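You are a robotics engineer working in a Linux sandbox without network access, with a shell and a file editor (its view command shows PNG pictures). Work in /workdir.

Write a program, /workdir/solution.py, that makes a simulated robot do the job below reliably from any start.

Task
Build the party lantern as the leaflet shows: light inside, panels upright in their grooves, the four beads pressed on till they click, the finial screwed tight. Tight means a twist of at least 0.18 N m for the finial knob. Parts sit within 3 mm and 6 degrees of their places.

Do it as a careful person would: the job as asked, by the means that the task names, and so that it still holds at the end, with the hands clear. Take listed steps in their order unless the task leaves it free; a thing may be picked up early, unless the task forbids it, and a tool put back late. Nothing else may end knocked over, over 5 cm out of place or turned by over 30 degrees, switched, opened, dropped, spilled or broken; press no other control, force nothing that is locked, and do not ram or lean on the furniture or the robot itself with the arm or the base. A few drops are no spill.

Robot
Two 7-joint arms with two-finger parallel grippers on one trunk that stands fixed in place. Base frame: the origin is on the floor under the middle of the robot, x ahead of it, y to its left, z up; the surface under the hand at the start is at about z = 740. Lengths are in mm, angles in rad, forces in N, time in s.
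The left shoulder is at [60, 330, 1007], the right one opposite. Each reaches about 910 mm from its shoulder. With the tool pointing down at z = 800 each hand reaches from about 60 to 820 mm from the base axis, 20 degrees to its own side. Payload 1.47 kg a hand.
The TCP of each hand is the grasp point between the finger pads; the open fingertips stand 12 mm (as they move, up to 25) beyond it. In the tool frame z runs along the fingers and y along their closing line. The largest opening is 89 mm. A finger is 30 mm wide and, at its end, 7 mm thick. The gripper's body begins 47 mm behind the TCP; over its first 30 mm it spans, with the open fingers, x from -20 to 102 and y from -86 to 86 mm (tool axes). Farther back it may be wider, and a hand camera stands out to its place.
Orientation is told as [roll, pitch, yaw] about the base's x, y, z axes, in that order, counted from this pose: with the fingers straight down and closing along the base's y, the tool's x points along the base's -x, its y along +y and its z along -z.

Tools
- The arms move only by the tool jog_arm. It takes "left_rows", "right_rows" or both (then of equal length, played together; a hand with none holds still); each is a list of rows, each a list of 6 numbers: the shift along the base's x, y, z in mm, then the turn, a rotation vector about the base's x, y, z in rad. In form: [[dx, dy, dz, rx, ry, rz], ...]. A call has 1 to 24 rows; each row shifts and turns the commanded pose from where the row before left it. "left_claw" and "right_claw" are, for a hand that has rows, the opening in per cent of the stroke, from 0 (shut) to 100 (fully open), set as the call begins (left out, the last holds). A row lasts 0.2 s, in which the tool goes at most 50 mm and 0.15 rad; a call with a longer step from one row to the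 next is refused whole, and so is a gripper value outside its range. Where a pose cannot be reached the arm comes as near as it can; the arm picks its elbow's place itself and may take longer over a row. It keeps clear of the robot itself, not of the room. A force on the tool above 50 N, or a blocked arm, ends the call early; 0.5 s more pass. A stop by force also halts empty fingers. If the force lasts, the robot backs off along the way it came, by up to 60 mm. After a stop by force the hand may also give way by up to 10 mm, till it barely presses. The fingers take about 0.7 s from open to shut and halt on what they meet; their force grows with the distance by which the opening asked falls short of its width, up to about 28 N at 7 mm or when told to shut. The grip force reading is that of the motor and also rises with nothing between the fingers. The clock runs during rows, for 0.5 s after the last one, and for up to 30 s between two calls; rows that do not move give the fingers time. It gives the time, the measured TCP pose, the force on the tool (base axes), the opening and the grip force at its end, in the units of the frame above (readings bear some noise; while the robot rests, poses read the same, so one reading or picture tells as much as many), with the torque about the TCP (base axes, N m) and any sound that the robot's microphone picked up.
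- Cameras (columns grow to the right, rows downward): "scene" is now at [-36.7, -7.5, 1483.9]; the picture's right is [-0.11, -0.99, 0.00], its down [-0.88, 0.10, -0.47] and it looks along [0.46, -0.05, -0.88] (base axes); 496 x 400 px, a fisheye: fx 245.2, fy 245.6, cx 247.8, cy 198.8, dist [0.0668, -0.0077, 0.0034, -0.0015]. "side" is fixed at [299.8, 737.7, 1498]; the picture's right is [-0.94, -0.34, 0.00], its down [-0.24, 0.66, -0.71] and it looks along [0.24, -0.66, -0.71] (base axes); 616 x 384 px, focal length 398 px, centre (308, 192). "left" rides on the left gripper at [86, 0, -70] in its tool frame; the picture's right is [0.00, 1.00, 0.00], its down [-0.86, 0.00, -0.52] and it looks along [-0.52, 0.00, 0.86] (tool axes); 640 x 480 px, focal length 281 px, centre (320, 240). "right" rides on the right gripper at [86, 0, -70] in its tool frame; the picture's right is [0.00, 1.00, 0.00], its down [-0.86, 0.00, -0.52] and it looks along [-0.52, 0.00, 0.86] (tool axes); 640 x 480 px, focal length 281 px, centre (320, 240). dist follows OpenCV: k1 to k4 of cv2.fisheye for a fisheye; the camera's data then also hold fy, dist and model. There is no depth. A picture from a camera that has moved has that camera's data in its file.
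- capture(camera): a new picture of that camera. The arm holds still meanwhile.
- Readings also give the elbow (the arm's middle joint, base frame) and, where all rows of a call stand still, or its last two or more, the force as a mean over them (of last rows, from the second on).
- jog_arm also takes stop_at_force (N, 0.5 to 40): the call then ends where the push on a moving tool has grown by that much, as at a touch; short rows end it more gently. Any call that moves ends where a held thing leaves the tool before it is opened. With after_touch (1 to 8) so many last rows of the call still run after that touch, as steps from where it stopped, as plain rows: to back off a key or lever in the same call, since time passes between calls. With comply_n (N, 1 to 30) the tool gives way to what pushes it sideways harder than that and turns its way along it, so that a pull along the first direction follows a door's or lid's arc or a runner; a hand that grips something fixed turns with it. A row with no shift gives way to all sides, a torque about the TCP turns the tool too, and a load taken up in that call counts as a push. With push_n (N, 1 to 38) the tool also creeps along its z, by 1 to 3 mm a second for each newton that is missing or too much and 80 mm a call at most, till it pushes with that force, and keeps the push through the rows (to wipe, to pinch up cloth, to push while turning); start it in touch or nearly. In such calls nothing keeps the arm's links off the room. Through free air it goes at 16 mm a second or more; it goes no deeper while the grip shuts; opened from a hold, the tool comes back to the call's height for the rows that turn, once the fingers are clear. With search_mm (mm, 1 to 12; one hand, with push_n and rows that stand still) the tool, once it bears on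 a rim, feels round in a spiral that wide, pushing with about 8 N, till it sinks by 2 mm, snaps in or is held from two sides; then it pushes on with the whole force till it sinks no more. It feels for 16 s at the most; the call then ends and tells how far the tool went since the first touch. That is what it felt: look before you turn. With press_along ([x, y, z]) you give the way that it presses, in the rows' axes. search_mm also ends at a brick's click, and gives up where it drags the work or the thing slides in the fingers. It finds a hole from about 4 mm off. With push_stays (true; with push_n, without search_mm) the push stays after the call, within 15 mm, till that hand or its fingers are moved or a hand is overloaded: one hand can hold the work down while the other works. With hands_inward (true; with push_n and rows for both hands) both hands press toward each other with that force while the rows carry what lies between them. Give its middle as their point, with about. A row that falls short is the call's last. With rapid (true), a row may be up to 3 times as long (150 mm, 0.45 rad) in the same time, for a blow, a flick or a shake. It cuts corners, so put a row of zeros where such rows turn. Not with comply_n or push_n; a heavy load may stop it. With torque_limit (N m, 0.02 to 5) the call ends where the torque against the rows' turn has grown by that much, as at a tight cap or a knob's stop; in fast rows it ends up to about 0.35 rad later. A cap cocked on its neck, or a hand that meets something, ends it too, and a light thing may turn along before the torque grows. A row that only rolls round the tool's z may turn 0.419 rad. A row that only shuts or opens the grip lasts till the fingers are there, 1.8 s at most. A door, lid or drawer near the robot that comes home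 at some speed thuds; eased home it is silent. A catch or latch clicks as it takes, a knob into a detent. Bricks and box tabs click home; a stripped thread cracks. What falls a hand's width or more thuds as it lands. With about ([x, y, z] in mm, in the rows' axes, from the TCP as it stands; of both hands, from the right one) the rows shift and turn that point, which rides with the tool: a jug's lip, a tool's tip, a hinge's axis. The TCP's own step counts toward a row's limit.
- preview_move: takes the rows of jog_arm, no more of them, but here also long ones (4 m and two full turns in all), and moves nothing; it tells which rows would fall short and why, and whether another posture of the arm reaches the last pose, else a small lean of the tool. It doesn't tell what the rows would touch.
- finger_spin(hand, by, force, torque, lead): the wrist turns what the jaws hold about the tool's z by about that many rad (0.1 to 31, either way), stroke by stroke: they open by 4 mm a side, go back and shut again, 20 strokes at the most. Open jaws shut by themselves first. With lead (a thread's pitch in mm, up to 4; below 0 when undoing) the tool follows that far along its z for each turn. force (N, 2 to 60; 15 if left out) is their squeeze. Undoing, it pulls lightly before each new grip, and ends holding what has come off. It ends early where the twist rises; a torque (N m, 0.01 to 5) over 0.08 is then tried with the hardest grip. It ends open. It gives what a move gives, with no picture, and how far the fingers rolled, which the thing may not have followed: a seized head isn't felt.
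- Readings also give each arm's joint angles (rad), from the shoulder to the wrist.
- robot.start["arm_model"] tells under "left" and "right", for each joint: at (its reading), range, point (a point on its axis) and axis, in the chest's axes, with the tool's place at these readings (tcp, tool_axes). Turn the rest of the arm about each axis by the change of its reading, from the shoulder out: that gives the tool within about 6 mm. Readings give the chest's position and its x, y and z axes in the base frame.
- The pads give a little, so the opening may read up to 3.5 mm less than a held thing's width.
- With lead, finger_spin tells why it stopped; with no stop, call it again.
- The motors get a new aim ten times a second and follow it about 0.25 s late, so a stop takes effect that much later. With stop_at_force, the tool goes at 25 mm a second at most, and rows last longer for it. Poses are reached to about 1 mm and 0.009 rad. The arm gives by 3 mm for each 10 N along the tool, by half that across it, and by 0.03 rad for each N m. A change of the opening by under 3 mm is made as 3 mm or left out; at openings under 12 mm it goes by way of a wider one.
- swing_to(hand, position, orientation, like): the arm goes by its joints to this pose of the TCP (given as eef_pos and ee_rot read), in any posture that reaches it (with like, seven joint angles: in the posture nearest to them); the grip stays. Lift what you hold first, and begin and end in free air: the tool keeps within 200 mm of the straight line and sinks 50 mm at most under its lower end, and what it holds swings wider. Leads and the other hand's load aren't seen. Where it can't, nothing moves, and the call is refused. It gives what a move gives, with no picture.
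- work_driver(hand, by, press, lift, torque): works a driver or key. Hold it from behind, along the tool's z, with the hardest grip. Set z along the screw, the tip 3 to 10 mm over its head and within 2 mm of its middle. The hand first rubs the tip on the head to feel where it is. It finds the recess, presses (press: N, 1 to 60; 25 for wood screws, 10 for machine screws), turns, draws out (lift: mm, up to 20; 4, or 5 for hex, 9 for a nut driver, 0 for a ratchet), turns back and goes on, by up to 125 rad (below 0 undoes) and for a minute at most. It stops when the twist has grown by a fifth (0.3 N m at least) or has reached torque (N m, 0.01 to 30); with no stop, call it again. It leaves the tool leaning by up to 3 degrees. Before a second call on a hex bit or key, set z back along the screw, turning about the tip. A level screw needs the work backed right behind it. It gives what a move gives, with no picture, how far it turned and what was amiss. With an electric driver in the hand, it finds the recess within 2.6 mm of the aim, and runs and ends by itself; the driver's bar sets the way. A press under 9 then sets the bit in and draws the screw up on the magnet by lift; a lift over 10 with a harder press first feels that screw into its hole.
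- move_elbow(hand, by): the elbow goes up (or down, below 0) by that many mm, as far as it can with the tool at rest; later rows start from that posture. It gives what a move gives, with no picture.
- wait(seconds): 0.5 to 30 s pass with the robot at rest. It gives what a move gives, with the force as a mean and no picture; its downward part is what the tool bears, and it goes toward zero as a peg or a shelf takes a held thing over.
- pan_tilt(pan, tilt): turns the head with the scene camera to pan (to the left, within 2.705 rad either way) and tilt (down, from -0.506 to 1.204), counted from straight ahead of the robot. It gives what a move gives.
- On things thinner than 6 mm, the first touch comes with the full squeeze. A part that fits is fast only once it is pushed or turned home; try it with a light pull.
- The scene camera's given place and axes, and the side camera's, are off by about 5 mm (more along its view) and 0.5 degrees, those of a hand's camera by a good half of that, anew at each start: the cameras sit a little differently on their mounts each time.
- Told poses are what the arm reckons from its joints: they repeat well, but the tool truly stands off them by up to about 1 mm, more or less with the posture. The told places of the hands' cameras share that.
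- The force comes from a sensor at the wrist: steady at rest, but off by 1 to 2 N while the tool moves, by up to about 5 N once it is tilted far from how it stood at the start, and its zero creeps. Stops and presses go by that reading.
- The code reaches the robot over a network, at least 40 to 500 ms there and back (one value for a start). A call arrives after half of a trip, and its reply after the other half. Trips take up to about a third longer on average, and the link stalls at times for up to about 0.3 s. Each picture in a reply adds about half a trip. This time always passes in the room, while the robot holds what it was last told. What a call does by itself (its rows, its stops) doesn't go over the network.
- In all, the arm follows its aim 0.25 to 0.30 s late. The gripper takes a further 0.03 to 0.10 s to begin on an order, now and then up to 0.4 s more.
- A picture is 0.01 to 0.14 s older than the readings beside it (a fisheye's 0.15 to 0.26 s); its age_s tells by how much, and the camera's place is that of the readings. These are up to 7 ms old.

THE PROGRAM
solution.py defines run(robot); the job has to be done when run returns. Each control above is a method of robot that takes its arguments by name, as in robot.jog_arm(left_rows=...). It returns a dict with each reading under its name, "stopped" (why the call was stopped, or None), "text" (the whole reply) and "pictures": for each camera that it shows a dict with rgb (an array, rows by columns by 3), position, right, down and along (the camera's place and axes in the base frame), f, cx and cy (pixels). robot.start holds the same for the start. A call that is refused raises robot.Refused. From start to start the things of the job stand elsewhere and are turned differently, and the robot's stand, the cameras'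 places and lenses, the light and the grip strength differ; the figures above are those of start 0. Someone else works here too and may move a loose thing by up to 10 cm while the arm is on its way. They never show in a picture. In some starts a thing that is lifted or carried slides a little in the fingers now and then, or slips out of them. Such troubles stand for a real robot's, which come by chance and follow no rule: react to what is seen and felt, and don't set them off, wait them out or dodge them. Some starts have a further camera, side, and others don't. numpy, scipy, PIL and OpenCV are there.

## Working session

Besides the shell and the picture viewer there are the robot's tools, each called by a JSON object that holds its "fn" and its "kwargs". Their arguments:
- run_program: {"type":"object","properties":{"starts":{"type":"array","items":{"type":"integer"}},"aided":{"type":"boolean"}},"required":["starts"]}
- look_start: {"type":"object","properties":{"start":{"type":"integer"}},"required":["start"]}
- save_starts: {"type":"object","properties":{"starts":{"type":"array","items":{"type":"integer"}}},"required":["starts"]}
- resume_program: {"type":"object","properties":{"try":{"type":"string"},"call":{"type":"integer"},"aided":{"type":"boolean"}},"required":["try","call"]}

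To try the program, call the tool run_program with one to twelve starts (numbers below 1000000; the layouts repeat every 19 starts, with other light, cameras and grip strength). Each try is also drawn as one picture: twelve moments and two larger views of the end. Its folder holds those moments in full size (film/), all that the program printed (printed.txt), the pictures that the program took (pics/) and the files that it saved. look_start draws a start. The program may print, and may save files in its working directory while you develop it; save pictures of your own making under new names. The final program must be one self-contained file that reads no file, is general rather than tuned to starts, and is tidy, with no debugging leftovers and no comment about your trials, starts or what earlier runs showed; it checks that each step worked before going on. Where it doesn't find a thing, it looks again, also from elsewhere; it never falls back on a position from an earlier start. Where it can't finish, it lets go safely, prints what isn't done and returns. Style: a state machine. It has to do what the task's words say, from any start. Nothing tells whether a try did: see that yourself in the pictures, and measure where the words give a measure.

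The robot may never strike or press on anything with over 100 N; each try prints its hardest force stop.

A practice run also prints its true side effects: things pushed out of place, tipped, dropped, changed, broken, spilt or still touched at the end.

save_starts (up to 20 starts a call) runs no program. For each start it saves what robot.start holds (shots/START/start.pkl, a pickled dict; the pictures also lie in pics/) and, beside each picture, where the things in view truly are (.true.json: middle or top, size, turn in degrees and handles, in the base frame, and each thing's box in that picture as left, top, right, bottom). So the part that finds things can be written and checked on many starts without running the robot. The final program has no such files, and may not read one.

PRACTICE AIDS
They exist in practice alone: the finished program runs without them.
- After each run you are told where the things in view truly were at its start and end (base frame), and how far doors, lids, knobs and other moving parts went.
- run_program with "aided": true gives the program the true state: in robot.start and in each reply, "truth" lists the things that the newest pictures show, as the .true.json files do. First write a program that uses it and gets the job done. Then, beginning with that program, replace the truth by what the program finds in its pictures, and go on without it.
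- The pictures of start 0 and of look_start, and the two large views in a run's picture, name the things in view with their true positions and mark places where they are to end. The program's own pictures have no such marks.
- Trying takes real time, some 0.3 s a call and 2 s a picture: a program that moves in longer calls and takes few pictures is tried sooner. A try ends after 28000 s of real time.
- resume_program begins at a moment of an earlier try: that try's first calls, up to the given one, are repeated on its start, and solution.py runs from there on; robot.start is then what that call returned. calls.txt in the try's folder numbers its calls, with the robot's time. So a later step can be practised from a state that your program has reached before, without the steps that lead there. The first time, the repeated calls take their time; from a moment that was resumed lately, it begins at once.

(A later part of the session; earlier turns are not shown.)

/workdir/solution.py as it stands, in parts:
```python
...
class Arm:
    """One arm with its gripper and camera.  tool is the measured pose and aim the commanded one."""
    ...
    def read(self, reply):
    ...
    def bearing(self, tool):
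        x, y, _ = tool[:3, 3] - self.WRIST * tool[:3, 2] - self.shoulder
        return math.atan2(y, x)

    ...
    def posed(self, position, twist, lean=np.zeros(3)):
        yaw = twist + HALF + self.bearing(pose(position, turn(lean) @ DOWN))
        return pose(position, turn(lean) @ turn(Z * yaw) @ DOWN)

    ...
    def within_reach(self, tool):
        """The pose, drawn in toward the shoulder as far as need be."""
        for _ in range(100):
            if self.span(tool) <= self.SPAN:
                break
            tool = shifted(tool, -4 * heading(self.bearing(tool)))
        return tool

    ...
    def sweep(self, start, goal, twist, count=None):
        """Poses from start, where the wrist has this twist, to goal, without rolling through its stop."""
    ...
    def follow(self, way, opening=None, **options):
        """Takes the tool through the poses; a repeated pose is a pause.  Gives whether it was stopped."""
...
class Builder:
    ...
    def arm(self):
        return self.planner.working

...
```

```bash
cd /workdir && cat src/z_dev.py lib.py build.py lg.py t_run.py
```

```text
# ---- development only
import pickle as _pk, time as _tm, io as _io, os as _os, base64 as _b64, traceback as _tb
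_LOG = open('log.txt', 'w', buffering=1)
_KINDS = {k.name: k for k in (BASE, LIGHT, POST, PANEL, FRAME, BEAD, LARGE_ROOF, SMALL_ROOF, FINIAL, STORE, LEAFLET)}
_SHAPES = {'s:' + n: k.shape for n, k in _KINDS.items()}
_SHAPES.update({'h:' + k.name: s for k, s in HOLDERS.items()})
def _fmt(a):
    if isinstance(a, np.ndarray) and a.shape == (4, 4):
        ax = a[:3, :3] @ DOWN if a[2, 2] < -0.3 else a[:3, :3]
        return '(%.1f,%.1f,%.1f y%.1f t%.1f)' % (*a[:3, 3], math.degrees(yaw_of(ax)), math.degrees(tilt_of(ax)))
    if isinstance(a, np.ndarray): return '[' + ' '.join('%.3g' % v if abs(v) < 1 else '%.1f' % v for v in a.round(3)) + ']'
    if isinstance(a, (float, np.floating)): return '%.2f' % a
    return str(a)
def note(*a): print('    ', *map(_fmt, a), file=_LOG)
class _P(_pk.Pickler):
    def persistent_id(s, o):
        if isinstance(o, Kind): return 'k:' + o.name
        if isinstance(o, _Robot): return 'robot'
        if isinstance(o, Shape):
            for n, x in _SHAPES.items():
                if x is o: return n
            return 'lantern'
        if isinstance(o, Picture): return 'none'
        if isinstance(o, type) and globals().get(o.__name__) is o and o is not Counter: return 'c:' + o.__name__
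class _U(_pk.Unpickler):
    def persistent_load(s, i): return globals()[i[2:]] if i[:2] == 'c:' else _KINDS[i[2:]] if i[:2] == 'k:' else s.robot if i == 'robot' else _SHAPES.get(i)
_STATES = {}
def mark(b):
    r = b.robot
    print('==', b.state, 'call', r.n, 'clock %.0f' % r.clock, 'real %.0f' % (_tm.time() - r.t0), 'cpu %.0f' % _tm.process_time(), b.todo[0].kind.name if b.todo else '', len(b.todo), 'tries', b.tries, file=_LOG)
    f = _io.BytesIO(); _P(f).dump(b); _STATES[(r.n, b.state)] = f.getvalue(); _pk.dump(_STATES, open('states.pkl', 'wb'))
    if STOP(b): raise SystemExit
class _Robot:
    def __init__(s, r, n=0): s.r, s.start, s.Refused, s.n, s.clock, s.t0, s.keys, s.seen = r, r.start, r.Refused, n, 0, _tm.time(), set(r.start), {}
    def __getattr__(s, name):
        def call(**k):
            s.n += 1
            args = {a: (_fmt(np.sum(v, 0)) + 'x%d' % len(v) if a.endswith('rows') else _fmt(v)) for a, v in k.items()}
            line = '%d %s %s' % (s.n, name, ' '.join('%s=%s' % kv for kv in args.items()))
            try: r = getattr(s.r, name)(**k)
            except Exception as e:
                print(line, 'REFUSED', e, file=_LOG); raise
            h = 'left' if 'left_rows' in k or k.get('hand') == 'left' else 'right'
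            if name == 'preview_move': line += ' -> ' + r['text'][:300].replace('\n', ' ')
            elif h + '_eef_pos' in r:
                s.clock = r['clock']
                line += ' -> t%.1f %s %s F%s T%s o%.1f j7 %.2f' % (s.clock, _fmt(np.array(r[h + '_eef_pos'])), _fmt(np.array(r[h + '_ee_rot'])), _fmt(np.array(r[h + '_wrist_force'])), _fmt(np.array(r[h + '_ft_torque'])), r[h + '_opening'], r[h + '_joint angles'][6])
                if r.get('stopped'): line += ' STOP ' + r['stopped'][:70]
                extra = [l for l in r['text'].split('\n') if l.strip() and not l.startswith(('clock', 'left_', 'right_', 'chest', 'head pan', 'stopped'))]
                if extra: line += ' TEXT ' + ' / '.join(extra)[:500]
                new = {a: r[a] for a in r if a not in s.keys and a not in ('stopped', 'truth', 'text', 'pictures')}
                if new: line += ' KEYS ' + str(new)[:300]
            print(line, file=_LOG)
            if name == 'capture' and r.get('truth'):
                T = r['truth']; T = T.get('things', T) if isinstance(T, dict) else T
                rows = ['%s %s y%.1f t%.1f' % (t['name'], t.get('centre'), t.get('yaw', 0), t.get('tilt', 0)) for t in T]
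                fresh = [x for x in rows if x not in s.seen]; s.seen.update(dict.fromkeys(rows))
                if fresh: print('     TRUTH', ' | '.join(fresh), file=_LOG)
            return r
        return call
def run(robot):
    if RESUME:
        n, data = RESUME
        r = _Robot(robot, n); u = _U(_io.BytesIO(_b64.b64decode(data))); u.robot = r; b = u.load()
        built, b.scene.built, b.scene.lantern = b.scene.built, [], BASE.shape
        for st in built: b.scene.add_to_lantern(st)
        PATCH(b)
    else: b = Builder(_Robot(robot))
    try: b.run()
    except SystemExit: print('stopped for development')
    except Exception:
        _tb.print_exc(file=_LOG); print(_tb.format_exc()[-700:])
"""development: loads the sources as one module"""
import glob as _g, pickle, json, time, sys
for _f in sorted(_g.glob('/workdir/src/[a-y]_*.py')): exec(compile(open(_f).read(),_f,'exec'))
note=lambda *a:None
np.set_printoptions(suppress=True,linewidth=200,precision=2)
from mont import mont
def told_camera(p): 
    u,_,v=np.linalg.svd(np.c_[p['right'],p['down'],p['along']]); return pose(p['position'],u@v)
def told_tool(d,h): return pose(d[h+'_eef_pos'],Rotation.from_euler('xyz',d[h+'_ee_rot']).as_matrix()@DOWN)
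def load_log(path):
    L=pickle.load(open(path,'rb')); out=[]; M={}
    for n,h,p,d in L: M.setdefault(h,[]).append(inverse(told_tool(d,h))@told_camera(p))
    M={h:pose(np.mean([m[:3,3] for m in ms],0),Rotation.from_matrix([m[:3,:3] for m in ms]).mean().as_matrix()) for h,ms in M.items()}
    for n,h,p,d in L:
        q=Picture(p,told_camera(p)@inverse(M[h]),M[h],d[h+'_opening']); q.name=n; q.side=h; q.d=d; out.append(q)
    return out
def truth(s):
    T={}
    for t in json.load(open(f'/workdir/shots/{s%19}/pics/000_scene.true.json'))['things']: T.setdefault(t['name'],[]).append(t)
    return T
def project(pic,pts): return pic.pixels(apply(inverse(pic.camera),np.atleast_2d(pts)))
def brief(p): return '(%.1f,%.1f,%.1f y%.1f t%.1f)'%(*p[:3,3],math.degrees(yaw_of(p)),math.degrees(tilt_of(p)))
def draw(pic,items,scale=3,crop=None,gamma=0.7,size=None,text=None):
    """items: (shape,pose[,others])"""
    ms=[Match(pic,it[0],it[1],(list(it[2]) if len(it)>2 else [])+([] if it[0] is FINGER else pic.hand()),2) for it in items]
    if crop is None:
        u=np.vstack([project(pic,apply(it[1],it[0].corners)) for it in items]); lo=np.maximum(u.min(0)-15,0); hi=np.minimum(u.max(0)+15,pic.size)
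        if (hi-lo).min()<5: lo,hi=np.zeros(2),pic.size
        crop=[int(lo[0]),int(lo[1]),int(hi[0]),int(hi[1])]
    im=pic.rgb[crop[1]:crop[3],crop[0]:crop[2]]
    if size: scale=size/max(im.shape[:2])
    im=cv2.resize((255*(im/255)**gamma).astype('u1'),None,fx=scale,fy=scale,interpolation=cv2.INTER_CUBIC)
    for m in ms:
        for f,n,o,w in zip(m.found,m.normals,m.off,m.weights):
            q=((f-o*n-crop[:2]+.5)*scale-.5)*8
            cv2.circle(im,(int(q[0]),int(q[1])),9 if scale>1.5 else 5,(0,255,255) if abs(o)<1 and w>.15 else (255,0,255),-1,cv2.LINE_AA,3)
    im=np.ascontiguousarray(im[::-1,::-1])
    if text: cv2.putText(im,text,(2,12),0,.45,(255,255,0),1)
    return im
import re as _re, io as _io
from PIL import Image as _Im
class Run:
    """a try's saved states and pictures"""
    def __init__(s,name):
        s.dir=_g.glob(f'/workdir/runs/*{name}')[0]; s.S=pickle.load(open(s.dir+'/states.pkl','rb')); s.open={}; o={'left':88.7,'right':88.7}
        for l in open(s.dir+'/log.txt'):
            m=_re.match(r'(\d+) (?:jog_arm |finger_spin hand=)(left|right).* o([\d.]+) j7',l)
            if m: o[m[2]]=float(m[3])
            m=_re.match(r'(\d+) capture camera=(left|right)',l)
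            if m: s.open[int(m[1])]=(m[2],o[m[2]])
    def state(s,n,name=None):
        k=[k for k in s.S if k[0]<=n and (name is None or k[1]==name)][-1]
        K={k.name:k for k in (BASE,LIGHT,POST,PANEL,FRAME,BEAD,LARGE_ROOF,SMALL_ROOF,FINIAL,STORE,LEAFLET)}
        SH={'s:'+n:k.shape for n,k in K.items()}; SH.update({'h:'+k.name:v for k,v in HOLDERS.items()})
        class U(pickle.Unpickler):
            def persistent_load(u,i): return globals()[i[2:]] if i[:2]=='c:' else K[i[2:]] if i[:2]=='k:' else SH.get(i)
        b=U(_io.BytesIO(s.S[k])).load(); built,b.scene.built,b.scene.lantern=b.scene.built,[],BASE.shape
        b.scene.built=built[:-1]
        if built: b.scene.add_to_lantern(built[-1])
        return b
    def pic(s,n,b=None):
        side,op=s.open[n]; b=b or s.state(10**6); arm=[a for a in b.arms if a.side==side][0]
        f=sorted((f for f in _g.glob(f'{s.dir}/pics/*.png') if '/000_' not in f),key=lambda f:int(f.split('/')[-1].split('_')[0]))[list(s.open).index(n)-len(s.open)]; assert side in f; shot=json.load(open(f[:-3]+'json')); shot['rgb']=np.array(_Im.open(f).convert('RGB'))
        arm.opening=op; p=arm.picture(shot); p.side=side; p.n=n; return p
    def pics(s,a,b):
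        st=s.state(10**6); return [s.pic(n,st) for n in s.open if a<=n<=b]
"""build.py [final] [--stop EXPR] [--resume RUN CALL [STATE]] [--patch CODE]"""
import glob,sys,argparse,pickle,base64
a=argparse.ArgumentParser(); a.add_argument('final',nargs='?'); a.add_argument('--stop',default='False'); a.add_argument('--resume',nargs='+'); a.add_argument('--patch',default='pass'); a=a.parse_args()
s=''.join(open(f).read() for f in sorted(glob.glob('/workdir/src/[a-y]_*.py')))
if a.final: s=''.join(l for l in s.splitlines(True) if not l.rstrip().endswith('#dev'))
else:
    s+=open('/workdir/src/z_dev.py').read()+f'def STOP(b): return {a.stop}\ndef PATCH(b):\n    {a.patch}\n'
    if a.resume:
        S=pickle.load(open(f'/workdir/runs/{a.resume[0]}/states.pkl','rb')); k=[k for k in S if k[0]==int(a.resume[1]) and (len(a.resume)<3 or k[1]==a.resume[2])][0]; print(k)
        s+=f'RESUME=({k[0]},{base64.b64encode(S[k])!r})\n'
    else: s+='RESUME=None\n'
compile(s,'solution.py','exec'); open('/workdir/solution.py','w').write(s); print(len(s.splitlines()),'lines')
"""lg.py RUN [from call] [to call] [-q quiet: no plain moves] [-g regex]"""
import sys,re,glob,argparse
a=argparse.ArgumentParser(); a.add_argument('run'); a.add_argument('a',nargs='?',type=int,default=0); a.add_argument('b',nargs='?',type=int,default=10**6); a.add_argument('-q',action='store_true'); a.add_argument('-g'); a.add_argument('-w',type=int,default=200); a=a.parse_args()
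for d in sorted(glob.glob(f'/workdir/runs/*{a.run}')):
  n=0; print('#',d[14:])
  for l in open(d+'/log.txt'):
    m=re.match(r'(\d+) (jog|cap|prev|fing|wait|swing|move_)',l)
    if m: n=int(m[1])
    if not a.a<=n<=a.b: continue
    l=re.sub(r" KEYS .*","",l.rstrip()); l=re.sub(r"(left|right) joints allow a turn about the tool's z of: \[[^]]*\]( / )?","",l); l=re.sub(r' TEXT *$','',l)
    l=l.replace('jog_arm ','').replace('left_rows=','L').replace('right_rows=','R').replace('stop_at_force','saf').replace('the force on the tool changed by as much as was asked; the commanded p','touch').replace('capture camera=','cap ').replace('press_along=[0, 0, -1]','').replace('     ',' ')
    l=re.sub(r'(left|right)_claw=','c',l); l=re.sub(r' j7 \S+','',l)
    if a.g:
        if re.search(a.g,l): print(n,l[:a.w])
        continue
    if 'candidate' in l or re.match(r'\d+ cap',l) or 'every row' in l: continue
    if a.q and ((m and not re.search('STOP|TEXT|REFUSED|short',l)) or l.startswith('==')): continue
    print(l[:a.w])
"""dry run up to the first call"""
import runpy,pickle,os
os.makedirs('/tmp/dry',exist_ok=True); os.chdir('/tmp/dry')
m=runpy.run_path('/workdir/solution.py')
class R:
    class Refused(Exception): pass
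    start=pickle.load(open('/workdir/shots/4/start.pkl','rb'))
    def __getattr__(s,n):
        def f(**k): print('CALL',n,str(k)[:200]); raise SystemExit
        return f
m['run'](R()); print(open('log.txt').read())
```

```bash
cd /workdir && python3 -c "
import pickle,json
s=pickle.load(open('shots/4/start.pkl','rb'))
import pprint
m=s['arm_model']
for h in ('left','right'):
    print(h)
    pprint.pprint(m[h],width=200)
print([k for k in s])
"; ls runs | tail -30
```

```text
left
{'at': [1.06465, -0.49148, -0.39916, 2.07223, -0.18448, 1.52873, -2.42461],
 'axis': [[0.0, 0.0, -1.0], [0.8746, 0.4848, 0.0], [0.2288, -0.4128, -0.8816], [0.6397, 0.7464, -0.1834], [-0.7534, 0.6562, 0.0424], [0.6568, 0.7541, -0.0002], [0.0003, -0.0001, 1.0]],
 'point': [[60.0, 330.0, 0.0], [60.0, 330.0, 0.0], [-7.0, 451.0, 258.3], [31.5, 423.5, 281.1], [301.3, 207.4, 342.7], [301.3, 207.4, 342.7], [358.6, 157.5, 245.7]],
 'range': [[-3.05433, 3.05433], [-2.02458, 2.05949], [-3.05433, 3.05433], [-0.05236, 3.15905], [-3.05433, 3.05433], [-1.65806, 3.10669], [-3.05433, 3.05433]],
 'slides': [False, False, False, False, False, False, False],
 'tcp': [358.5, 157.5, 95.9],
 'tool_axes': [[-1.0, -0.0004, 0.0003], [-0.0004, 1.0, 0.0001], [-0.0003, 0.0001, -1.0]]}
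right
{'at': [0.45361, -0.0829, 0.07313, 1.95704, 0.00646, 1.26589, -2.61625],
 'axis': [[0.0, 0.0, 1.0], [-0.4381, 0.8989, 0.0], [-0.0744, -0.0363, 0.9966], [-0.5024, 0.8646, -0.006], [0.826, 0.4778, -0.2989], [-0.5007, 0.8656, 0.0001], [0.0011, 0.0007, -1.0]],
 'point': [[60.0, -330.0, 0.0], [60.0, -330.0, 0.0], [38.2, -340.6, 292.0], [83.4, -314.3, 296.3], [386.1, -138.6, 267.9], [386.1, -138.6, 267.9], [452.0, -100.5, 171.0]],
 'range': [[-3.05433, 3.05433], [-2.02458, 2.05949], [-3.05433, 3.05433], [-0.05236, 3.15905], [-3.05433, 3.05433], [-1.65806, 3.10669], [-3.05433, 3.05433]],
 'slides': [False, False, False, False, False, False, False],
 'tcp': [452.2, -100.4, 21.2],
 'tool_axes': [[-1.0, 0.0009, -0.0011], [0.0009, 1.0, 0.0007], [0.0011, 0.0007, -1.0]]}
['stopped', 'text', 'clock', 'left_eef_pos', 'left_ee_rot', 'left_wrist_force', 'left_ft_torque', 'left_opening', 'left_gripper_force', 'left_joint angles', 'left_elbow', 'right_eef_pos', 'right_ee_rot', 'right_wrist_force', 'right_ft_torque', 'right_opening', 'right_gripper_force', 'right_joint angles', 'right_elbow', 'chest position', 'chest axes', 'head pan, tilt', 'pictures', 'arm_model']
002_start0
003_start3
004_start16
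004_start2
004_start4
005_start9
006_start10
006_start14
006_start6
007_start1
008_start4
009_start4
010_start12
010_start4
010_start9
011_start0
011_start1
011_start10
011_start11
011_start13
011_start15
011_start16
011_start17
011_start18
011_start5
011_start7
011_start8
```

```bash
cd /workdir && python3 lg.py '011_start*' -g 'out of reach|at its end' -w 420 | awk '{c[$1]++} /^#/{n=0} n++<4' | cut -c1-420
```

```text
# 011_start0
322 322 preview_move L[1.0 6.4 -27.6 0.3 -1.0 -0.505]x9 -> left hand would fall short: row 3, 4, 5, 6, 7, 8, 9 (row 3: joint 4 at its end (1 is at the shoulder); short by 2.0 mm and 0.157 rad; no clear posture reaches the last pose from here; it does with the tool turned by [0.262, 0.035, 0.454] rad about the base axes)
# 011_start1
# 011_start10
# 011_start11
# 011_start13
# 011_start15
457 457 R[48.5 322.3 190.9 0.005 -0.017 0.54]x16 -> t721.1 [575.4 5.0 1042.5] [0.005 -0.004 3.1] F[1.2 -0.2 0.1] T[0.05 0.17 -0.02] o25.6 TEXT right hand out of reach, approached as far as the arm can: row 14 (row 14: joint 1 at its end (1 is at the shoulder); short by 7.0 mm and 0.0 rad) / 
464 464 R[0 0 0 0 0 0]x2 push_n=10  search_mm=3 -> t743.9 [577.9 11.9 1012.5] [0.01 0.005 3.1] F[3.6 -3.4 8.1] T[0.08 0.08 -0.01] o25.2 TEXT right hand out of reach, approached as far as the arm can: row 2 (row 2: joint 1 at its end (1 is at the shoulder); short by 0.0 mm and 0.0 rad) / the right tool went since the first touch: [3.6, 1.1, -2.6]
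481 481 R[0 0 55.0 0 0 0]x2 -> t840.2 [577.8 11.2 1027.1] [0.002 0 -2.4] F[1.3 -0.1 -0.1] T[0.04 0.18 -0.02] o39.6 TEXT right hand out of reach, approached as far as the arm can: row 2 (row 2: joint 1 at its end (1 is at the shoulder); short by 38.0 mm and 0.0 rad) / 
# 011_start16
367 367 preview_move L[-185.4 -135.5 -81.4 0.007 0.009 -0.014]x9 -> left hand would fall short: row 6, 7 (row 6: joint 1 at its end (1 is at the shoulder); short by 29.0 mm and 0.017 rad; another posture of the arm reaches the last pose)
368 368 preview_move L[-185.4 -135.5 -81.4 0.014 0.003 -1.6]x9 -> left hand would fall short: row 6, 7 (row 6: joint 1 at its end (1 is at the shoulder); short by 21.0 mm and 0.14 rad; another posture of the arm reaches the last pose)
369 369 L[-331.6 471.3 106.6 0.004 0.012 1.1]x20 -> t576.0 [625.6 33.3 1022.1] [0.005 0 3.1] F[-0.5 0.3 0] T[-0.03 -0.08 -0.01] o32.0 TEXT left hand out of reach, approached as far as the arm can: row 2 (row 2: joint 1 at its end (1 is at the shoulder); short by 33.0 mm and 0.0 rad) / 
# 011_start17
514 514 R[0 0 55.0 0 0 0]x2 -> t888.1 [458.4 86.2 1026.5] [-0.005 0.002 -2.2] F[0.4 -1.3 0.6] T[0.2 0.07 -0.01] o39.6 TEXT right hand out of reach, approached as far as the arm can: row 2 (row 2: joint 1 at its end (1 is at the shoulder); short by 37.0 mm and 0.0 rad) / 
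515 515 R[0 0 37.5 0 0 0]x1 -> t889.0 [459.7 85.2 1032.0] [0 0.011 -2.2] F[0.5 -1.0 0.9] T[0.17 0.06 -0.01] o39.6 TEXT right hand out of reach, approached as far as the arm can: row 1 (row 1: joint 1 at its end (1 is at the shoulder); short by 32.0 mm and 0.0 rad) / 
517 517 R[30.4 49.2 -33.0 -0 0 -0.004]x4 c100.00 -> t891.6 [461.3 84.2 1037.9] [0 0.011 -2.2] F[0.4 -0.7 1.1] T[0.12 0.07 -0.01] o88.9 TEXT right hand out of reach, approached as far as the arm can: row 1 (row 1: joint 1 at its end (1 is at the shoulder); short by 29.0 mm and 0.0 rad) / 
# 011_start18
# 011_start5
27 27 preview_move R[10.1 3.8 -0.208 0.072 -0.358 -0.345]x9 -> right hand would fall short: row 3, 4, 5, 6, 7, 8, 9 (row 3: joint 2, 4 at its end (1 is at the shoulder); short by 2.0 mm and 0.122 rad; another posture of the arm reaches the last pose)
28 28 preview_move R[10.1 3.8 -3.0 0.025 -0.359 -0.088]x9 -> right hand would fall short: row 3, 4, 5, 6, 7, 8, 9 (row 3: joint 2, 4 at its end (1 is at the shoulder); short by 2.0 mm and 0.105 rad; another posture of the arm reaches the last pose)
29 29 preview_move R[10.1 3.8 2.1 0.118 -0.358 -0.601]x9 -> right hand would fall short: row 2, 3, 4, 5, 6, 7, 8, 9 (row 2: joint 2, 4 at its end (1 is at the shoulder); short by 1.0 mm and 0.052 rad; another posture of the arm reaches the last pose)
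# 011_start7
377 377 L[69.9 -14.3 -20.0 -0 -0 1.2]x12 -> t678.0 [490.4 -87.1 959.3] [0.002 -0.007 -2.6] F[0 0.3 -0.4] T[-0.04 0 -0.01] o17.6 TEXT left hand out of reach, approached as far as the arm can: row 9 (row 9: joint 1 at its end (1 is at the shoulder); short by 5.0 mm and 0.087 rad) / 
378 378 L[12.8 -5.8 -20.0 -0 0 0.233]x2 -> t679.0 [493.5 -86.8 956.5] [0.003 -0.007 -2.5] F[0.1 0.4 -0.2] T[-0.04 0.02 -0.01] o17.6 TEXT left hand out of reach, approached as far as the arm can: row 1 (row 1: joint 1 at its end (1 is at the shoulder); short by 8.0 mm and 0.07 rad) / 
380 380 L[9.7 -6.1 -22.2 0 -0 0.199]x4 -> t681.1 [494.9 -87.3 961.0] [0.009 -0.012 -2.5] F[0 0.5 -0.3] T[-0.08 0.02 -0.01] o17.6 TEXT left hand out of reach, approached as far as the arm can: row 1 (row 1: joint 1 at its end (1 is at the shoulder); short by 5.0 mm and 0.052 rad) / 
# 011_start8
```

```bash
cd /workdir && ls runs/011_start7 | head; sed -n 370,380p runs/011_start7/calls.txt | cut -c1-300; cat runs/011_start7/pics/$(ls runs/011_start7/pics | grep json | tail -1); python3 lg.py 011_start7 355 381 -w 260
```

```text
calls.txt
film
film.png
log.txt
pics
printed.txt
solution.py
states.pkl
370 664.2 s jog_arm
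371 664.4 s capture
372 665.9 s jog_arm
373 667.9 s jog_arm
374 668.9 s jog_arm
375 669.1 s capture
376 675.2 s jog_arm
377 678.0 s jog_arm
378 679.0 s jog_arm
379 680.0 s jog_arm
380 681.1 s jog_arm
{"position": [209.4, -70.3, 893.5], "right": [-0.2479, 0.9687, 0.0105], "down": [0.833, 0.2076, 0.5127], "along": [0.4945, 0.1359, -0.8586], "f": 281.0, "cx": 320.0, "cy": 240.0, "age_s": 0.115}# 011_start7
 TRUTH corner bead [302.0, -48.0, 799.0] y49.0 t3.0
 held (-18.4,0.2,24.3 y-0.0 t60.0) 0.75 0.69 54
356 L[0.116 -0.116 -9.2 0 0 0]x1 -> t632.4 [294.8 -38.8 806.2] [0.008 1.0 2.1] F[-0.1 0.7 0.6] T[0 0.07 0.02] o17.6
357 L[0 0 -30.0 0 0 0]x4 saf=4 -> t634.8 [295.1 -38.8 776.6] [0.008 1.0 2.1] F[-0.2 0.6 0.4] T[-0.01 0.04 0.05] o17.6
358 L[0 0 0 0 0 0]x1 c35.96 -> t636.0 [295.1 -38.7 776.8] [0.008 1.0 2.1] F[-0.2 0.5 0.5] T[-0.01 0.05 0.05] o32.4
359 L[0 0 55.0 0 0 0]x2 -> t637.2 [294.8 -38.3 831.7] [0.007 1.0 2.1] F[0 0.5 0.6] T[0 0.06 0.04] o32.4
== choose call 359 clock 637 real 3514 cpu 79 bead 4 tries 1
== inspect call 359 clock 637 real 3514 cpu 79 bead 4 tries 1
360 L[18.4 -33.0 96.7 0.917 0.507 -0.027]x13 c100.00 -> t640.7 [313.0 -72.0 928.4] [-0.005 -0.005 2.1] F[-0.1 0.4 -0.3] T[-0.05 -0.01 -0.01] o88.9
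 TRUTH corner bead [301.0, -48.0, 759.0] y47.0 t0.0
362 L[10.1 36.2 0 -0 0 1.6]x14 c100.00 -> t644.7 [323.9 -35.8 928.6] [-0.003 -0.003 -2.6] F[-0.3 0.2 -0.2] T[-0.03 -0.05 -0.01] o88.9
 inspected bead (301.2,-47.4,749.0 y119.6 t0.0) 0.92 79 headroom 0.00
== choose call 363 clock 645 real 3538 cpu 79 bead 4 tries 1
 plan bead left 3.05 lean 0.00 0.40 (293.5,-49.4,776.5 y14.6 t0.0) (503.4,-92.9,909.8 y-133.8 t0.1) ok
== approach call 365 clock 645 real 3568 cpu 86 bead 4 tries 1
366 L[-26.4 -12.1 0 0 0 -3.0]x24 c35.96 -> t657.9 [297.0 -47.7 929.0] [-0.002 -0.003 0.644] F[-0.2 0.2 -0.3] T[-0.01 -0.03 -0.02] o31.6
367 L[-3.3 -1.5 -107.5 -0 0 -0.38]x7 c35.96 -> t660.1 [294.0 -49.6 821.0] [-0.002 -0.009 0.262] F[0.1 0 -0.1] T[0 0.03 -0.02] o31.6
 track bead (301.1,-47.9,749.0 y118.3 t0.0) 0.75 58 moved 0.54
== grasp call 368 clock 660 real 3590 cpu 86 bead 4 tries 2
369 L[-0.084 -0.539 -10.0 0 -0 0]x1 -> t661.6 [293.2 -49.8 811.2] [-0.002 -0.005 0.26] F[0 0 -0.2] T[-0.01 0.01 -0.02] o31.6
370 L[0 0 -35.0 0 0 0]x4 saf=6 -> t664.2 [293.5 -49.8 776.2] [-0.002 -0.007 0.262] F[0.1 0.3 -0.1] T[-0.04 0.02 -0.01] o31.6
 track bead (301.4,-48.0,749.0 y118.5 t0.0) 0.76 64 moved 0.26
372 L[0 0 0 0 0 0]x1 c0.00 -> t665.9 [293.5 -49.8 776.3] [-0.002 -0.007 0.262] F[-0.1 0.3 0] T[-0.03 0 -0.01] o17.6
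373 L[0 0 28.0 0 0 0]x2 saf=20 -> t667.9 [294.6 -49.6 804.4] [-0.002 -0.007 0.262] F[-0.1 0.4 -0.1] T[-0.05 -0.01 -0.01] o17.6
374 L[0 0 17.0 0 -0 -0]x1 -> t668.9 [293.6 -49.6 821.7] [-0.004 -0.005 0.262] F[-0.1 0.6 -0.3] T[-0.07 -0.02 -0.01] o17.6
 TRUTH corner bead [302.0, -48.0, 805.0] y47.0 t0.0
 held (-7.9,0.0,28.2 y-0.0 t0.0) 0.74 0.60 53
== carry call 375 clock 669 real 3633 cpu 86 bead 4 tries 2
376 L[139.9 -28.7 137.8 -0 -0 2.5]x24 -> t675.2 [433.5 -78.1 959.0] [-0.005 -0.004 2.7] F[-0.2 0.2 -0.2] T[-0.03 -0.04 -0.01] o17.6
377 L[69.9 -14.3 -20.0 -0 -0 1.2]x12 -> t678.0 [490.4 -87.1 959.3] [0.002 -0.007 -2.6] F[0 0.3 -0.4] T[-0.04 0 -0.01] o17.6 TEXT left hand out of reach, approached as far as the arm can: row 9 (row 9: joint 1 at its end (1 is at the shoulder); short by 5.0 mm 
378 L[12.8 -5.8 -20.0 -0 0 0.233]x2 -> t679.0 [493.5 -86.8 956.5] [0.003 -0.007 -2.5] F[0.1 0.4 -0.2] T[-0.04 0.02 -0.01] o17.6 TEXT left hand out of reach, approached as far as the arm can: row 1 (row 1: joint 1 at its end (1 is at the shoulder); short by 8.0
 TROUBLE the left arm fell short of its pose
== recover call 378 clock 679 real 3681 cpu 86 bead 4 tries 3
379 L[0 0 5.0 0 0 0]x1 saf=15 -> t680.0 [493.6 -86.8 961.8] [0.002 -0.007 -2.5] F[0.1 0.3 -0.3] T[-0.04 0.01 -0.02] o17.6
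== carry call 379 clock 680 real 3685 cpu 86 bead 4 tries 3
380 L[9.7 -6.1 -22.2 0 -0 0.199]x4 -> t681.1 [494.9 -87.3 961.0] [0.009 -0.012 -2.5] F[0 0.5 -0.3] T[-0.08 0.02 -0.01] o17.6 TEXT left hand out of reach, approached as far as the arm can: row 1 (row 1: joint 1 at its end (1 is at the shoulder); short by 5.0 mm
381 L[8.3 -5.6 -21.7 -0 0 0.147]x1 -> t682.1 [497.9 -87.1 956.6] [0.009 -0.013 -2.4] F[0.1 0.3 -0.2] T[-0.04 0.01 -0.01] o17.6 TEXT left hand out of reach, approached as far as the arm can: row 1 (row 1: joint 1 at its end (1 is at the shoulder); short by 19.0
 TROUBLE the left arm fell short of its pose
== recover call 381 clock 682 real 3695 cpu 86 bead 4 tries 4
```

```bash
cd /workdir && cat > mk_ex.py <<'EOF'
"""mk_ex.py FILE: solution.py = sources up to e_arm + FILE"""
import glob,sys
s=''.join(open(f).read() for f in sorted(glob.glob('/workdir/src/[a-e]_*.py')))
s=''.join(l for l in s.splitlines(True) if not l.rstrip().endswith('#dev'))
s+=open(sys.argv[1]).read(); compile(s,'x','exec'); open('/workdir/solution.py','w').write(s)
EOF
cat > ex4.py <<'EOF'
import time
def run(robot):
    log=open('log.txt','w',buffering=1); t0=time.time()
    class Spy:
        start=robot.start; Refused=robot.Refused
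        def __getattr__(s,name):
            def call(**k):
                r=getattr(robot,name)(**k)
                h='left' if 'left_rows' in k or k.get('hand')=='left' else 'right'
                if name=='preview_move': print(name,r['text'][:300],file=log)
                else:
                    extra=[l for l in r['text'].split('\n') if l.strip() and not l.startswith(('clock','left_','right_','chest','head pan','left joints','right joints'))]
                    print(name,h,'t%.1f r%.0f'%(r['clock'],time.time()-t0),np.round(r[h+'_eef_pos']),np.round(r[h+'_ee_rot'],2),np.round(r[h+'_joint angles'],2),np.round(r[h+'_elbow']),' '.join(extra)[:200],file=log)
                s.last=r
                return r
            return call
    np.set_printoptions(suppress=True,linewidth=200)
    spy=Spy(); L,R=Arm(spy,'left'),Arm(spy,'right')
    def go(arm,p,tw):
        goal=arm.within_reach(arm.posed(np.array(p,float)*(1,arm.sign,1),tw))
        way=[arm.within_reach(a) for a in arm.sweep(arm.aim,goal,arm.twist)]
        arm.follow(way)
    def reset(arm):
        r=spy.last; j=list(r[arm.side+'_joint angles'])
        b=arm.bearing(arm.tool)
        like=[-arm.sign*b, j[1]*math.cos(j[2]),0,j[3],0,j[5],j[6]]
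        print('like',np.round(like,2),file=log)
        try: arm.read(spy.swing_to(hand=arm.side,position=list(r[arm.side+'_eef_pos']),orientation=list(r[arm.side+'_ee_rot']),like=like)); arm.aim=arm.tool
        except robot.Refused as e: print('refused',e,file=log)
    go(R,(300,500,1090),0)
    pts=[((300,500,1090),-2),((300,-48,960),1),((500,-90,960),-1),((500,-90,1030),-1),((300,-48,1030),2),((300,-48,940),2),((300,-48,1000),0),((500,-90,1000),-2),((500,-90,960),-2),((550,300,1030),0),((550,300,940),0),((300,300,940),2),((300,300,1040),2),((560,0,1040),-2)]
    for k in range(2):
        for p,tw in pts: go(L,p,tw)
    L.read(spy.move_elbow(hand='left',by=100)); L.aim=L.tool
    reset(L)
    for p,tw in pts[:6]: go(L,p,tw)
    reset(L)
    go(L,*pts[0]); reset(L)
    for p,tw in pts[1:6]: go(L,p,tw)
EOF
python3 mk_ex.py ex4.py
```

```text
(no output)
```

{"fn": "run_program", "kwargs": {"starts": [7], "aided": true}}

```text
start 7: the program ran to its end; ended at 161 s after 48 calls; force stops 0; side effects: none; picture: runs/012_start7/film.png
truly, at the start (base frame, mm): lantern base middle [440.0, -50.0, 822.0], turned -90.0 degrees; battery light middle [244.0, -383.0, 772.0], turned 25.0 degrees; lantern post middle [310.0, 105.0, 804.0], turned -90.0 degrees; lantern post middle [370.0, 105.0, 804.0], turned -90.0 degrees; lantern post middle [430.0, 105.0, 804.0], turned -90.0 degrees; lantern post middle [490.0, 105.0, 804.0], turned -90.0 degrees; blossom panel middle [309.0, 235.0, 799.0], turned -90.0 degrees; blossom panel middle [369.0, 235.0, 799.0], turned -90.0 degrees; blossom panel middle [429.0, 235.0, 799.0], turned -90.0 degrees; blossom panel middle [489.0, 235.0, 799.0], turned -90.0 degrees; top frame middle [499.0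, -222.0, 755.0], turned 85.0 degrees; large roof middle [310.0, -265.0, 804.0], turned 171.0 degrees; small roof middle [550.0, -372.0, 762.0], turned -103.0 degrees; corner bead middle [275.0, 161.0, 759.0], turned -14.0 degrees; corner bead middle [229.0, 162.0, 750.0], turned 112.0 degrees; corner bead middle [266.0, 100.0, 759.0], turned 98.0 degrees
truly, at the end (base frame, mm): lantern base middle [440.0, -50.0, 822.0], turned -90.0 degrees; battery light middle [244.0, -383.0, 772.0], turned 25.0 degrees; lantern post middle [310.0, 105.0, 804.0], turned -90.0 degrees; lantern post middle [370.0, 105.0, 804.0], turned -90.0 degrees; lantern post middle [430.0, 105.0, 804.0], turned -90.0 degrees; lantern post middle [490.0, 105.0, 804.0], turned -90.0 degrees; blossom panel middle [309.0, 235.0, 799.0], turned -90.0 degrees; blossom panel middle [369.0, 235.0, 799.0], turned -90.0 degrees; blossom panel middle [429.0, 235.0, 799.0], turned -90.0 degrees; blossom panel middle [489.0, 235.0, 799.0], turned -90.0 degrees; top frame middle [499.0, -222.0, 755.0], turned 85.0 degrees; large roof middle [310.0, -265.0, 804.0], turned 171.0 degrees; small roof middle [550.0, -372.0, 762.0], turned -103.0 degrees; corner bead middle [275.0, 161.0, 759.0], turned -14.0 degrees; corner bead middle [229.0, 162.0, 750.0], turned 112.0 degrees; corner bead middle [266.0, 100.0, 759.0], turned 98.0 degrees
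```

```bash
cd /workdir && cat runs/012_start7/log.txt | cut -c1-260
```

```text
jog_arm right t5.6 r16 [ 331. -448. 1070.] [-0.    0.   -2.97] [ 0.39 -0.77 -0.53  2.28 -0.36  1.56 -0.18] [ -88. -420. 1249.] 
jog_arm right t7.6 r24 [ 300. -499. 1089.] [-0.    0.    2.53] [ 0.12 -0.74 -0.48  2.23 -0.31  1.59  0.36] [ -99. -374. 1255.] 
jog_arm left t11.2 r35 [ 299.  500. 1090.] [-0.   -0.    1.75] [ 0.01 -0.71 -0.41  2.24 -0.26  1.57 -1.7 ] [ -94.  353. 1261.] 
jog_arm left t15.2 r49 [299. -48. 959.] [ 0.   -0.    3.14] [-0.32 -0.22  1.26  2.13  0.24  1.09  0.81] [  29.  267. 1296.] 
jog_arm left t18.8 r61 [500. -90. 959.] [ 0.   -0.    1.38] [ 0.03  0.8   1.16  1.36 -0.72  1.44 -0.61] [ 283.  276. 1196.] 
jog_arm left t20.1 r66 [ 500.  -90. 1030.] [0.   0.   1.38] [ 0.1   0.75  1.15  1.17 -0.67  1.6  -0.66] [ 269.  260. 1207.] 
jog_arm left t25.4 r82 [ 300.  -48. 1029.] [-0.   -0.   -2.15] [-0.2  -0.25  1.09  1.97  0.23  1.3   1.81] [  22.  275. 1297.] 
jog_arm left t26.8 r88 [299. -48. 939.] [-0.    0.   -2.15] [-0.24 -0.11  1.22  2.16  0.13  1.02  1.9 ] [  57.  278. 1300.] 
jog_arm left t30.8 r102 [ 300.  -48. 1000.] [-0.    0.    2.13] [ 0.06 -0.15  0.89  2.05  0.13  1.19 -0.1 ] [  45.  290. 1302.] 
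jog_arm left t34.5 r115 [ 499.  -90. 1000.] [0.   0.   0.38] [ 0.16  0.65  0.92  1.28 -0.51  1.46 -1.72] [ 253.  256. 1221.] 
jog_arm left t35.7 r119 [500. -90. 960.] [ 0.   -0.    0.38] [ 0.14  0.66  0.91  1.38 -0.52  1.35 -1.7 ] [ 258.  261. 1218.] 
jog_arm left t40.9 r135 [ 550.  300. 1030.] [0.   0.   3.08] [-0.42  0.04  0.49  1.81 -0.02  1.29  0.02] [ 124.  332. 1298.] 
jog_arm left t42.4 r140 [551. 299. 940.] [0.   0.   3.08] [-0.4   0.11  0.48  2.   -0.06  1.04  0.04] [ 142.  338. 1293.] 
jog_arm left t46.4 r153 [301. 299. 940.] [ 0.   -0.   -1.26] [-0.51 -0.96  0.54  2.76  0.45  1.3   1.57] [-115.  202. 1211.] 
jog_arm left t47.8 r158 [ 301.  299. 1041.] [ 0.   -0.   -1.26] [-0.56 -0.95  0.43  2.48  0.35  1.56  1.57] [-107.  199. 1216.] 
jog_arm left t53.4 r175 [ 473.   99. 1040.] [-0.   -0.    1.96] [ 0.05 -0.02  0.45  1.85  0.    1.31 -0.67] [  99.  305. 1301.] 
jog_arm left t56.6 r185 [ 560.    0. 1041.] [0.   0.   0.56] [ 0.16  0.52  0.63  1.22 -0.3   1.5  -1.84] [ 235.  271. 1241.] 
jog_arm left t61.1 r198 [ 300.  500. 1090.] [-0.    0.    1.76] [-0.62 -0.62  0.    2.24  0.    1.52 -2.  ] [ -44.  256. 1276.] 
jog_arm left t65.9 r214 [300. -47. 961.] [ 0.   -0.    3.13] [-0.74 -1.04  1.28  2.05  0.97  1.56  0.26] [ -85.  127. 1169.] 
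jog_arm left t69.5 r226 [500. -89. 961.] [ 0.   -0.    1.38] [-1.63 -0.82  1.94  1.36  0.76  1.46 -1.41] [ 122.  105. 1192.] 
jog_arm left t71.5 r233 [ 500.  -90. 1031.] [0.   0.   1.38] [-1.71 -0.78  1.93  1.16  0.72  1.63 -1.36] [ 138.  119. 1201.] 
jog_arm left t77.1 r252 [ 300.  -48. 1030.] [ 0.   -0.   -2.14] [-0.79 -1.03  1.16  1.9   0.92  1.73  1.28] [ -74.  125. 1176.] 
jog_arm left t79.3 r260 [300. -47. 941.] [ 0.   -0.   -2.14] [-0.72 -1.    1.33  2.09  0.97  1.48  1.28] [ -86.  133. 1176.] 
jog_arm left t83.3 r271 [ 300.  -48. 1002.] [0.   0.   2.14] [-0.52 -0.53  1.29  2.02  0.52  1.32 -0.42] [ -32.  220. 1268.] 
jog_arm left t86.9 r281 [ 500.  -90. 1000.] [0.   0.   0.38] [-1.79 -0.64  2.24  1.28  0.5   1.45 -2.27] [ 144.  142. 1222.] 
jog_arm left t88.1 r283 [500. -90. 960.] [0.   0.   0.38] [-1.76 -0.66  2.24  1.38  0.52  1.35 -2.29] [ 139.  136. 1218.] 
jog_arm left t93.3 r296 [ 550.  299. 1030.] [0.   0.   3.08] [-1.76 -0.6   1.47  1.78  0.61  1.46 -0.44] [ 141.  181. 1252.] 
jog_arm left t94.8 r303 [551. 300. 941.] [0.   0.   3.08] [-1.78 -0.66  1.59  1.96  0.71  1.26 -0.51] [ 150.  164. 1237.] 
jog_arm left t98.9 r319 [301. 300. 941.] [ 0.01  0.   -1.26] [-1.12 -1.44  0.85  2.69  0.86  1.74  1.09] [ -28.   55. 1079.] 
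jog_arm left t100.5 r324 [ 301.  300. 1041.] [ 0.    0.   -1.26] [-1.21 -1.31  0.65  2.42  0.66  1.88  1.1 ] [  -6.   64. 1124.] 
jog_arm left t106.3 r337 [ 474.  101. 1041.] [-0.    0.    1.97] [-1.05 -0.27  1.41  1.85  0.28  1.34 -0.88] [  70.  244. 1292.] 
jog_arm left t109.5 r346 [ 560.    1. 1041.] [0.   0.   0.56] [-1.97 -0.6   2.22  1.22  0.47  1.54 -2.26] [ 174.  169. 1230.] 
move_elbow left t111.1 r350 [ 560.    0. 1041.] [-0.    0.    0.56] [-2.34 -0.46  2.83  1.23  0.14  1.47 -2.08] [ 194.  215. 1247.] left hand out of reach, approached as far as the arm can: row 1
like [ 0.58  0.44  0.    1.23  0.    1.47 -2.08]
swing_to left t115.4 r364 [ 560.    0. 1041.] [-0.    0.    0.56] [ 0.58  0.44 -0.    1.24  0.01  1.46 -2.  ] [ 205.  235. 1249.] 
jog_arm left t119.2 r375 [ 299.  499. 1090.] [ 0.   -0.    1.76] [-0.02 -0.7  -0.39  2.23 -0.25  1.57 -1.71] [ -91.  347. 1263.] 
jog_arm left t123.4 r383 [300. -49. 960.] [0.   0.   3.14] [-0.36 -0.25  1.29  2.12  0.27  1.1   0.78] [  23.  262. 1294.] 
jog_arm left t127.0 r399 [500. -91. 959.] [ 0.   -0.    1.38] [ 0.02  0.82  1.18  1.36 -0.74  1.45 -0.59] [ 286.  276. 1193.] 
jog_arm left t128.2 r404 [ 500.  -91. 1030.] [ 0.   -0.    1.37] [ 0.09  0.78  1.21  1.16 -0.72  1.62 -0.64] [ 275.  261. 1201.] 
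jog_arm left t133.4 r417 [ 300.  -49. 1030.] [ 0.    0.   -2.14] [-0.26 -0.28  1.13  1.97  0.26  1.3   1.79] [  14.  269. 1295.] 
jog_arm left t135.0 r421 [300. -49. 940.] [ 0.    0.   -2.15] [-0.32 -0.16  1.29  2.16  0.18  1.03  1.87] [  46.  272. 1299.] 
like [ 1.01 -0.04  0.    2.16  0.    1.03  1.87]
swing_to left t137.4 r426 [299. -49. 940.] [ 0.    0.   -2.15] [ 0.83 -0.04  0.18  2.17  0.01  1.01  2.  ] [  80.  295. 1302.] 
jog_arm left t143.0 r441 [ 299.  499. 1090.] [0.   0.   1.76] [ 0.96 -1.24 -0.71  2.15 -0.74  2.   -1.06] [ -62.  566. 1141.] 
like [-0.62 -0.94  0.    2.15  0.    2.   -1.06]
swing_to left t145.0 r448 [ 299.  499. 1089.] [-0.    0.    1.75] [ 0.09 -0.73 -0.46  2.23 -0.3   1.59 -1.65] [ -98.  368. 1256.] 
jog_arm left t149.0 r458 [300. -49. 961.] [ 0.   -0.    3.14] [-0.11 -0.14  1.08  2.13  0.14  1.08  0.89] [  50.  282. 1301.] 
jog_arm left t152.8 r470 [500. -90. 961.] [ 0.   -0.    1.38] [ 0.07  0.74  1.06  1.36 -0.64  1.4  -0.65] [ 273.  269. 1206.] 
jog_arm left t154.0 r476 [ 501.  -90. 1030.] [ 0.   -0.    1.38] [ 0.14  0.71  1.05  1.16 -0.6   1.58 -0.69] [ 262.  255. 1213.] 
jog_arm left t159.3 r493 [ 301.  -48. 1030.] [ 0.    0.   -2.14] [-0.06 -0.2   0.98  1.97  0.17  1.28  1.87] [  34.  285. 1300.] 
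jog_arm left t160.7 r497 [300. -49. 941.] [ 0.    0.   -2.14] [-0.06 -0.08  1.05  2.16  0.08  1.02  1.94] [  65.  285. 1301.] 
```

```bash
cd /workdir && for s in 5 0 1; do cat runs/011_start$s/printed.txt | head -20; python3 lg.py 011_start$s -g 'found (bead|finial)|inspected|plan bead|TROUBLE' -w 170 | head -40; done
```

```text
choose: there is no way to take the bead
choose: there is no way to take the bead
choose: there is no way to take the bead
Not done: bead (2), large roof (1), small roof (1), finial (1)
# 011_start5
22  found bead (297.4,159.6,749.0 y-9.3 t0.0) 0.85
22  found bead (222.2,240.6,749.0 y-74.1 t90.0) 0.64
22  found bead (229.1,225.7,749.0 y117.9 t90.0) 0.57
22  found bead (262.7,177.7,758.0 y-74.0 t90.0) 0.53
22  found finial (419.2,-371.9,761.9 y134.1 t90.0) 0.52
26  inspected light (232.1,-385.9,746.8 y-8.9 t20.6) 0.67 271 headroom 0.13
77  inspected light (501.2,-372.3,749.0 y-162.2 t0.0) 0.64 275 headroom 0.00
295  plan bead left 3.30 lean 0.00 0.90 (302.1,153.1,776.5 y125.7 t0.0) (504.2,13.0,910.6 y-164.2 t0.1) ok
328  inspected bead (266.0,172.4,749.0 y-7.6 t0.0) 0.91 113 headroom 0.00
330  plan bead left 2.36 lean 0.00 0.00 (266.0,172.4,776.5 y52.4 t0.0) (386.4,9.2,910.1 y90.7 t0.2) ok
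362  inspected bead (233.6,227.3,749.0 y130.7 t90.0) 0.55 62 headroom -5.43
366  inspected bead (222.6,244.5,746.1 y-55.0 t102.4) 0.45 61 headroom -5.83
366  TROUBLE there is no way to take the bead
372  inspected bead (234.4,226.7,749.5 y126.8 t78.9) 0.57 100 headroom -5.62
372  TROUBLE there is no way to take the bead
378  inspected bead (225.1,242.9,749.0 y-64.3 t90.0) 0.36 73 headroom -4.50
378  TROUBLE there is no way to take the bead
choose: there is no way to take the bead
choose: there is no way to take the bead
choose: there is no way to take the bead
choose: there is no way to take the bead
Not done: bead (2), large roof (1), small roof (1), finial (1)
# 011_start0
22  found bead (421.1,229.2,749.0 y-10.2 t0.0) 0.75
22  found finial (504.2,-160.5,761.9 y-92.3 t90.0) 0.55
22  found bead (355.5,297.1,760.5 y116.6 t107.3) 0.54
22  found bead (447.4,364.7,758.0 y143.5 t90.0) 0.55
28  inspected light (373.9,-250.7,746.1 y-11.0 t18.8) 0.69 254 headroom -0.06
243  plan bead left 2.81 lean 10.00 0.40 (421.6,229.4,778.9 y-160.2 t10.0) (598.3,199.9,913.1 y-177.5 t9.9) ok
249  inspected bead (440.2,371.2,749.0 y-4.1 t0.0) 0.93 104 headroom 0.00
251  plan bead left 3.96 lean 0.00 0.40 (432.2,371.7,776.5 y175.9 t0.0) (595.4,207.5,910.7 y107.5 t0.1) ok
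285  inspected bead (352.6,305.3,749.0 y3.8 t0.0) 0.83 109 headroom 0.00
287  plan bead left 1.67 lean 0.00 0.00 (352.6,305.3,776.5 y-146.2 t0.0) (488.4,195.7,910.0 y-163.0 t0.1) ok
310  found bead (323.9,380.5,740.0 y-67.7 t0.0) 0.71
310  found bead (323.5,381.0,740.0 y8.5 t0.0) 0.69
314  inspected bead (326.2,380.0,740.0 y-69.0 t0.0) 0.44 57 headroom -9.00
315  plan bead left 9.94 lean 60.00 0.60 (313.0,378.6,766.4 y-174.0 t60.0) (398.6,153.7,775.6 y120.0 t60.0) no
317  plan bead right 15.15 lean 60.00 1.10 (313.0,378.6,766.4 y-174.0 t60.0) (580.2,-46.1,775.6 y-90.0 t60.0) no
321  inspected bead (323.9,381.3,736.8 y6.3 t13.8) 0.58 54 headroom -5.38
322  plan bead left 10.52 lean 60.00 0.60 (313.0,378.6,766.4 y-174.0 t60.0) (393.7,210.6,775.6 y-150.0 t60.0) no
324  plan bead right 15.85 lean 60.00 1.10 (313.0,378.6,766.4 y-174.0 t60.0) (580.2,-46.1,775.6 y-90.0 t60.0) no
324  TROUBLE there is no way to take the bead
330  inspected bead (325.2,381.2,737.7 y-71.8 t7.0) 0.58 64 headroom -4.89
330  TROUBLE there is no way to take the bead
336  inspected bead (327.7,380.5,737.4 y2.0 t33.4) 0.66 86 headroom -8.43
336  TROUBLE there is no way to take the bead
342  inspected bead (325.2,381.3,737.1 y-77.2 t15.6) 0.69 64 headroom -9.69
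342  TROUBLE there is no way to take the bead
grasp: the bead is not between the fingers
choose: there is no way to take the bead
choose: there is no way to take the bead
choose: there is no way to take the bead
choose: there is no way to take the bead
Not done: bead (1), large roof (1), small roof (1), finial (1)
# 011_start1
22  found bead (319.9,48.0,749.0 y-3.2 t0.0) 0.78
22  found bead (309.6,135.7,749.0 y11.4 t0.0) 0.73
22  found finial (283.5,-105.9,761.9 y100.0 t90.0) 0.73
247  plan bead right 5.66 lean 20.00 0.40 (316.8,48.2,778.6 y-3.2 t20.0) (488.8,74.9,913.1 y166.5 t19.9) ok
253  TROUBLE the bead is not between the fingers
259  inspected bead (319.8,47.9,749.0 y-0.7 t0.0) 0.00 76 headroom 0.00
262  plan bead left 2.59 lean 0.00 0.50 (309.6,135.7,776.5 y101.4 t0.0) (485.8,75.7,910.9 y-163.5 t0.1) ok
292  found bead (229.4,243.1,750.1 y132.3 t82.8) 0.85
292  found bead (272.4,64.7,749.0 y-7.1 t0.0) 0.81
292  found bead (214.5,63.1,749.0 y-18.5 t90.0) 0.61
294  plan bead left 1.77 lean 0.00 0.00 (272.4,64.7,776.5 y-142.1 t0.0) (375.8,71.8,909.5 y-178.3 t0.4) ok
319  inspected bead (228.7,244.3,749.0 y13.1 t0.0) 0.89 117 headroom 0.00
321  plan bead left 3.39 lean 0.00 0.00 (228.7,244.3,776.5 y103.1 t0.0) (379.2,-37.8,910.3 y76.9 t0.1) ok
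351  inspected bead (215.6,61.9,744.2 y-10.7 t58.2) 0.68 113 headroom -3.43
351  TROUBLE there is no way to take the bead
357  inspected bead (215.9,61.6,745.2 y-13.7 t54.7) 0.64 113 headroom -2.10
357  TROUBLE there is no way to take the bead
363  inspected bead (215.8,61.7,744.6 y-17.9 t56.0) 0.66 120 headroom -2.78
363  TROUBLE there is no way to take the bead
369  inspected bead (215.7,61.7,744.2 y-12.2 t56.9) 0.68 116 headroom -3.30
369  TROUBLE there is no way to take the bead
```

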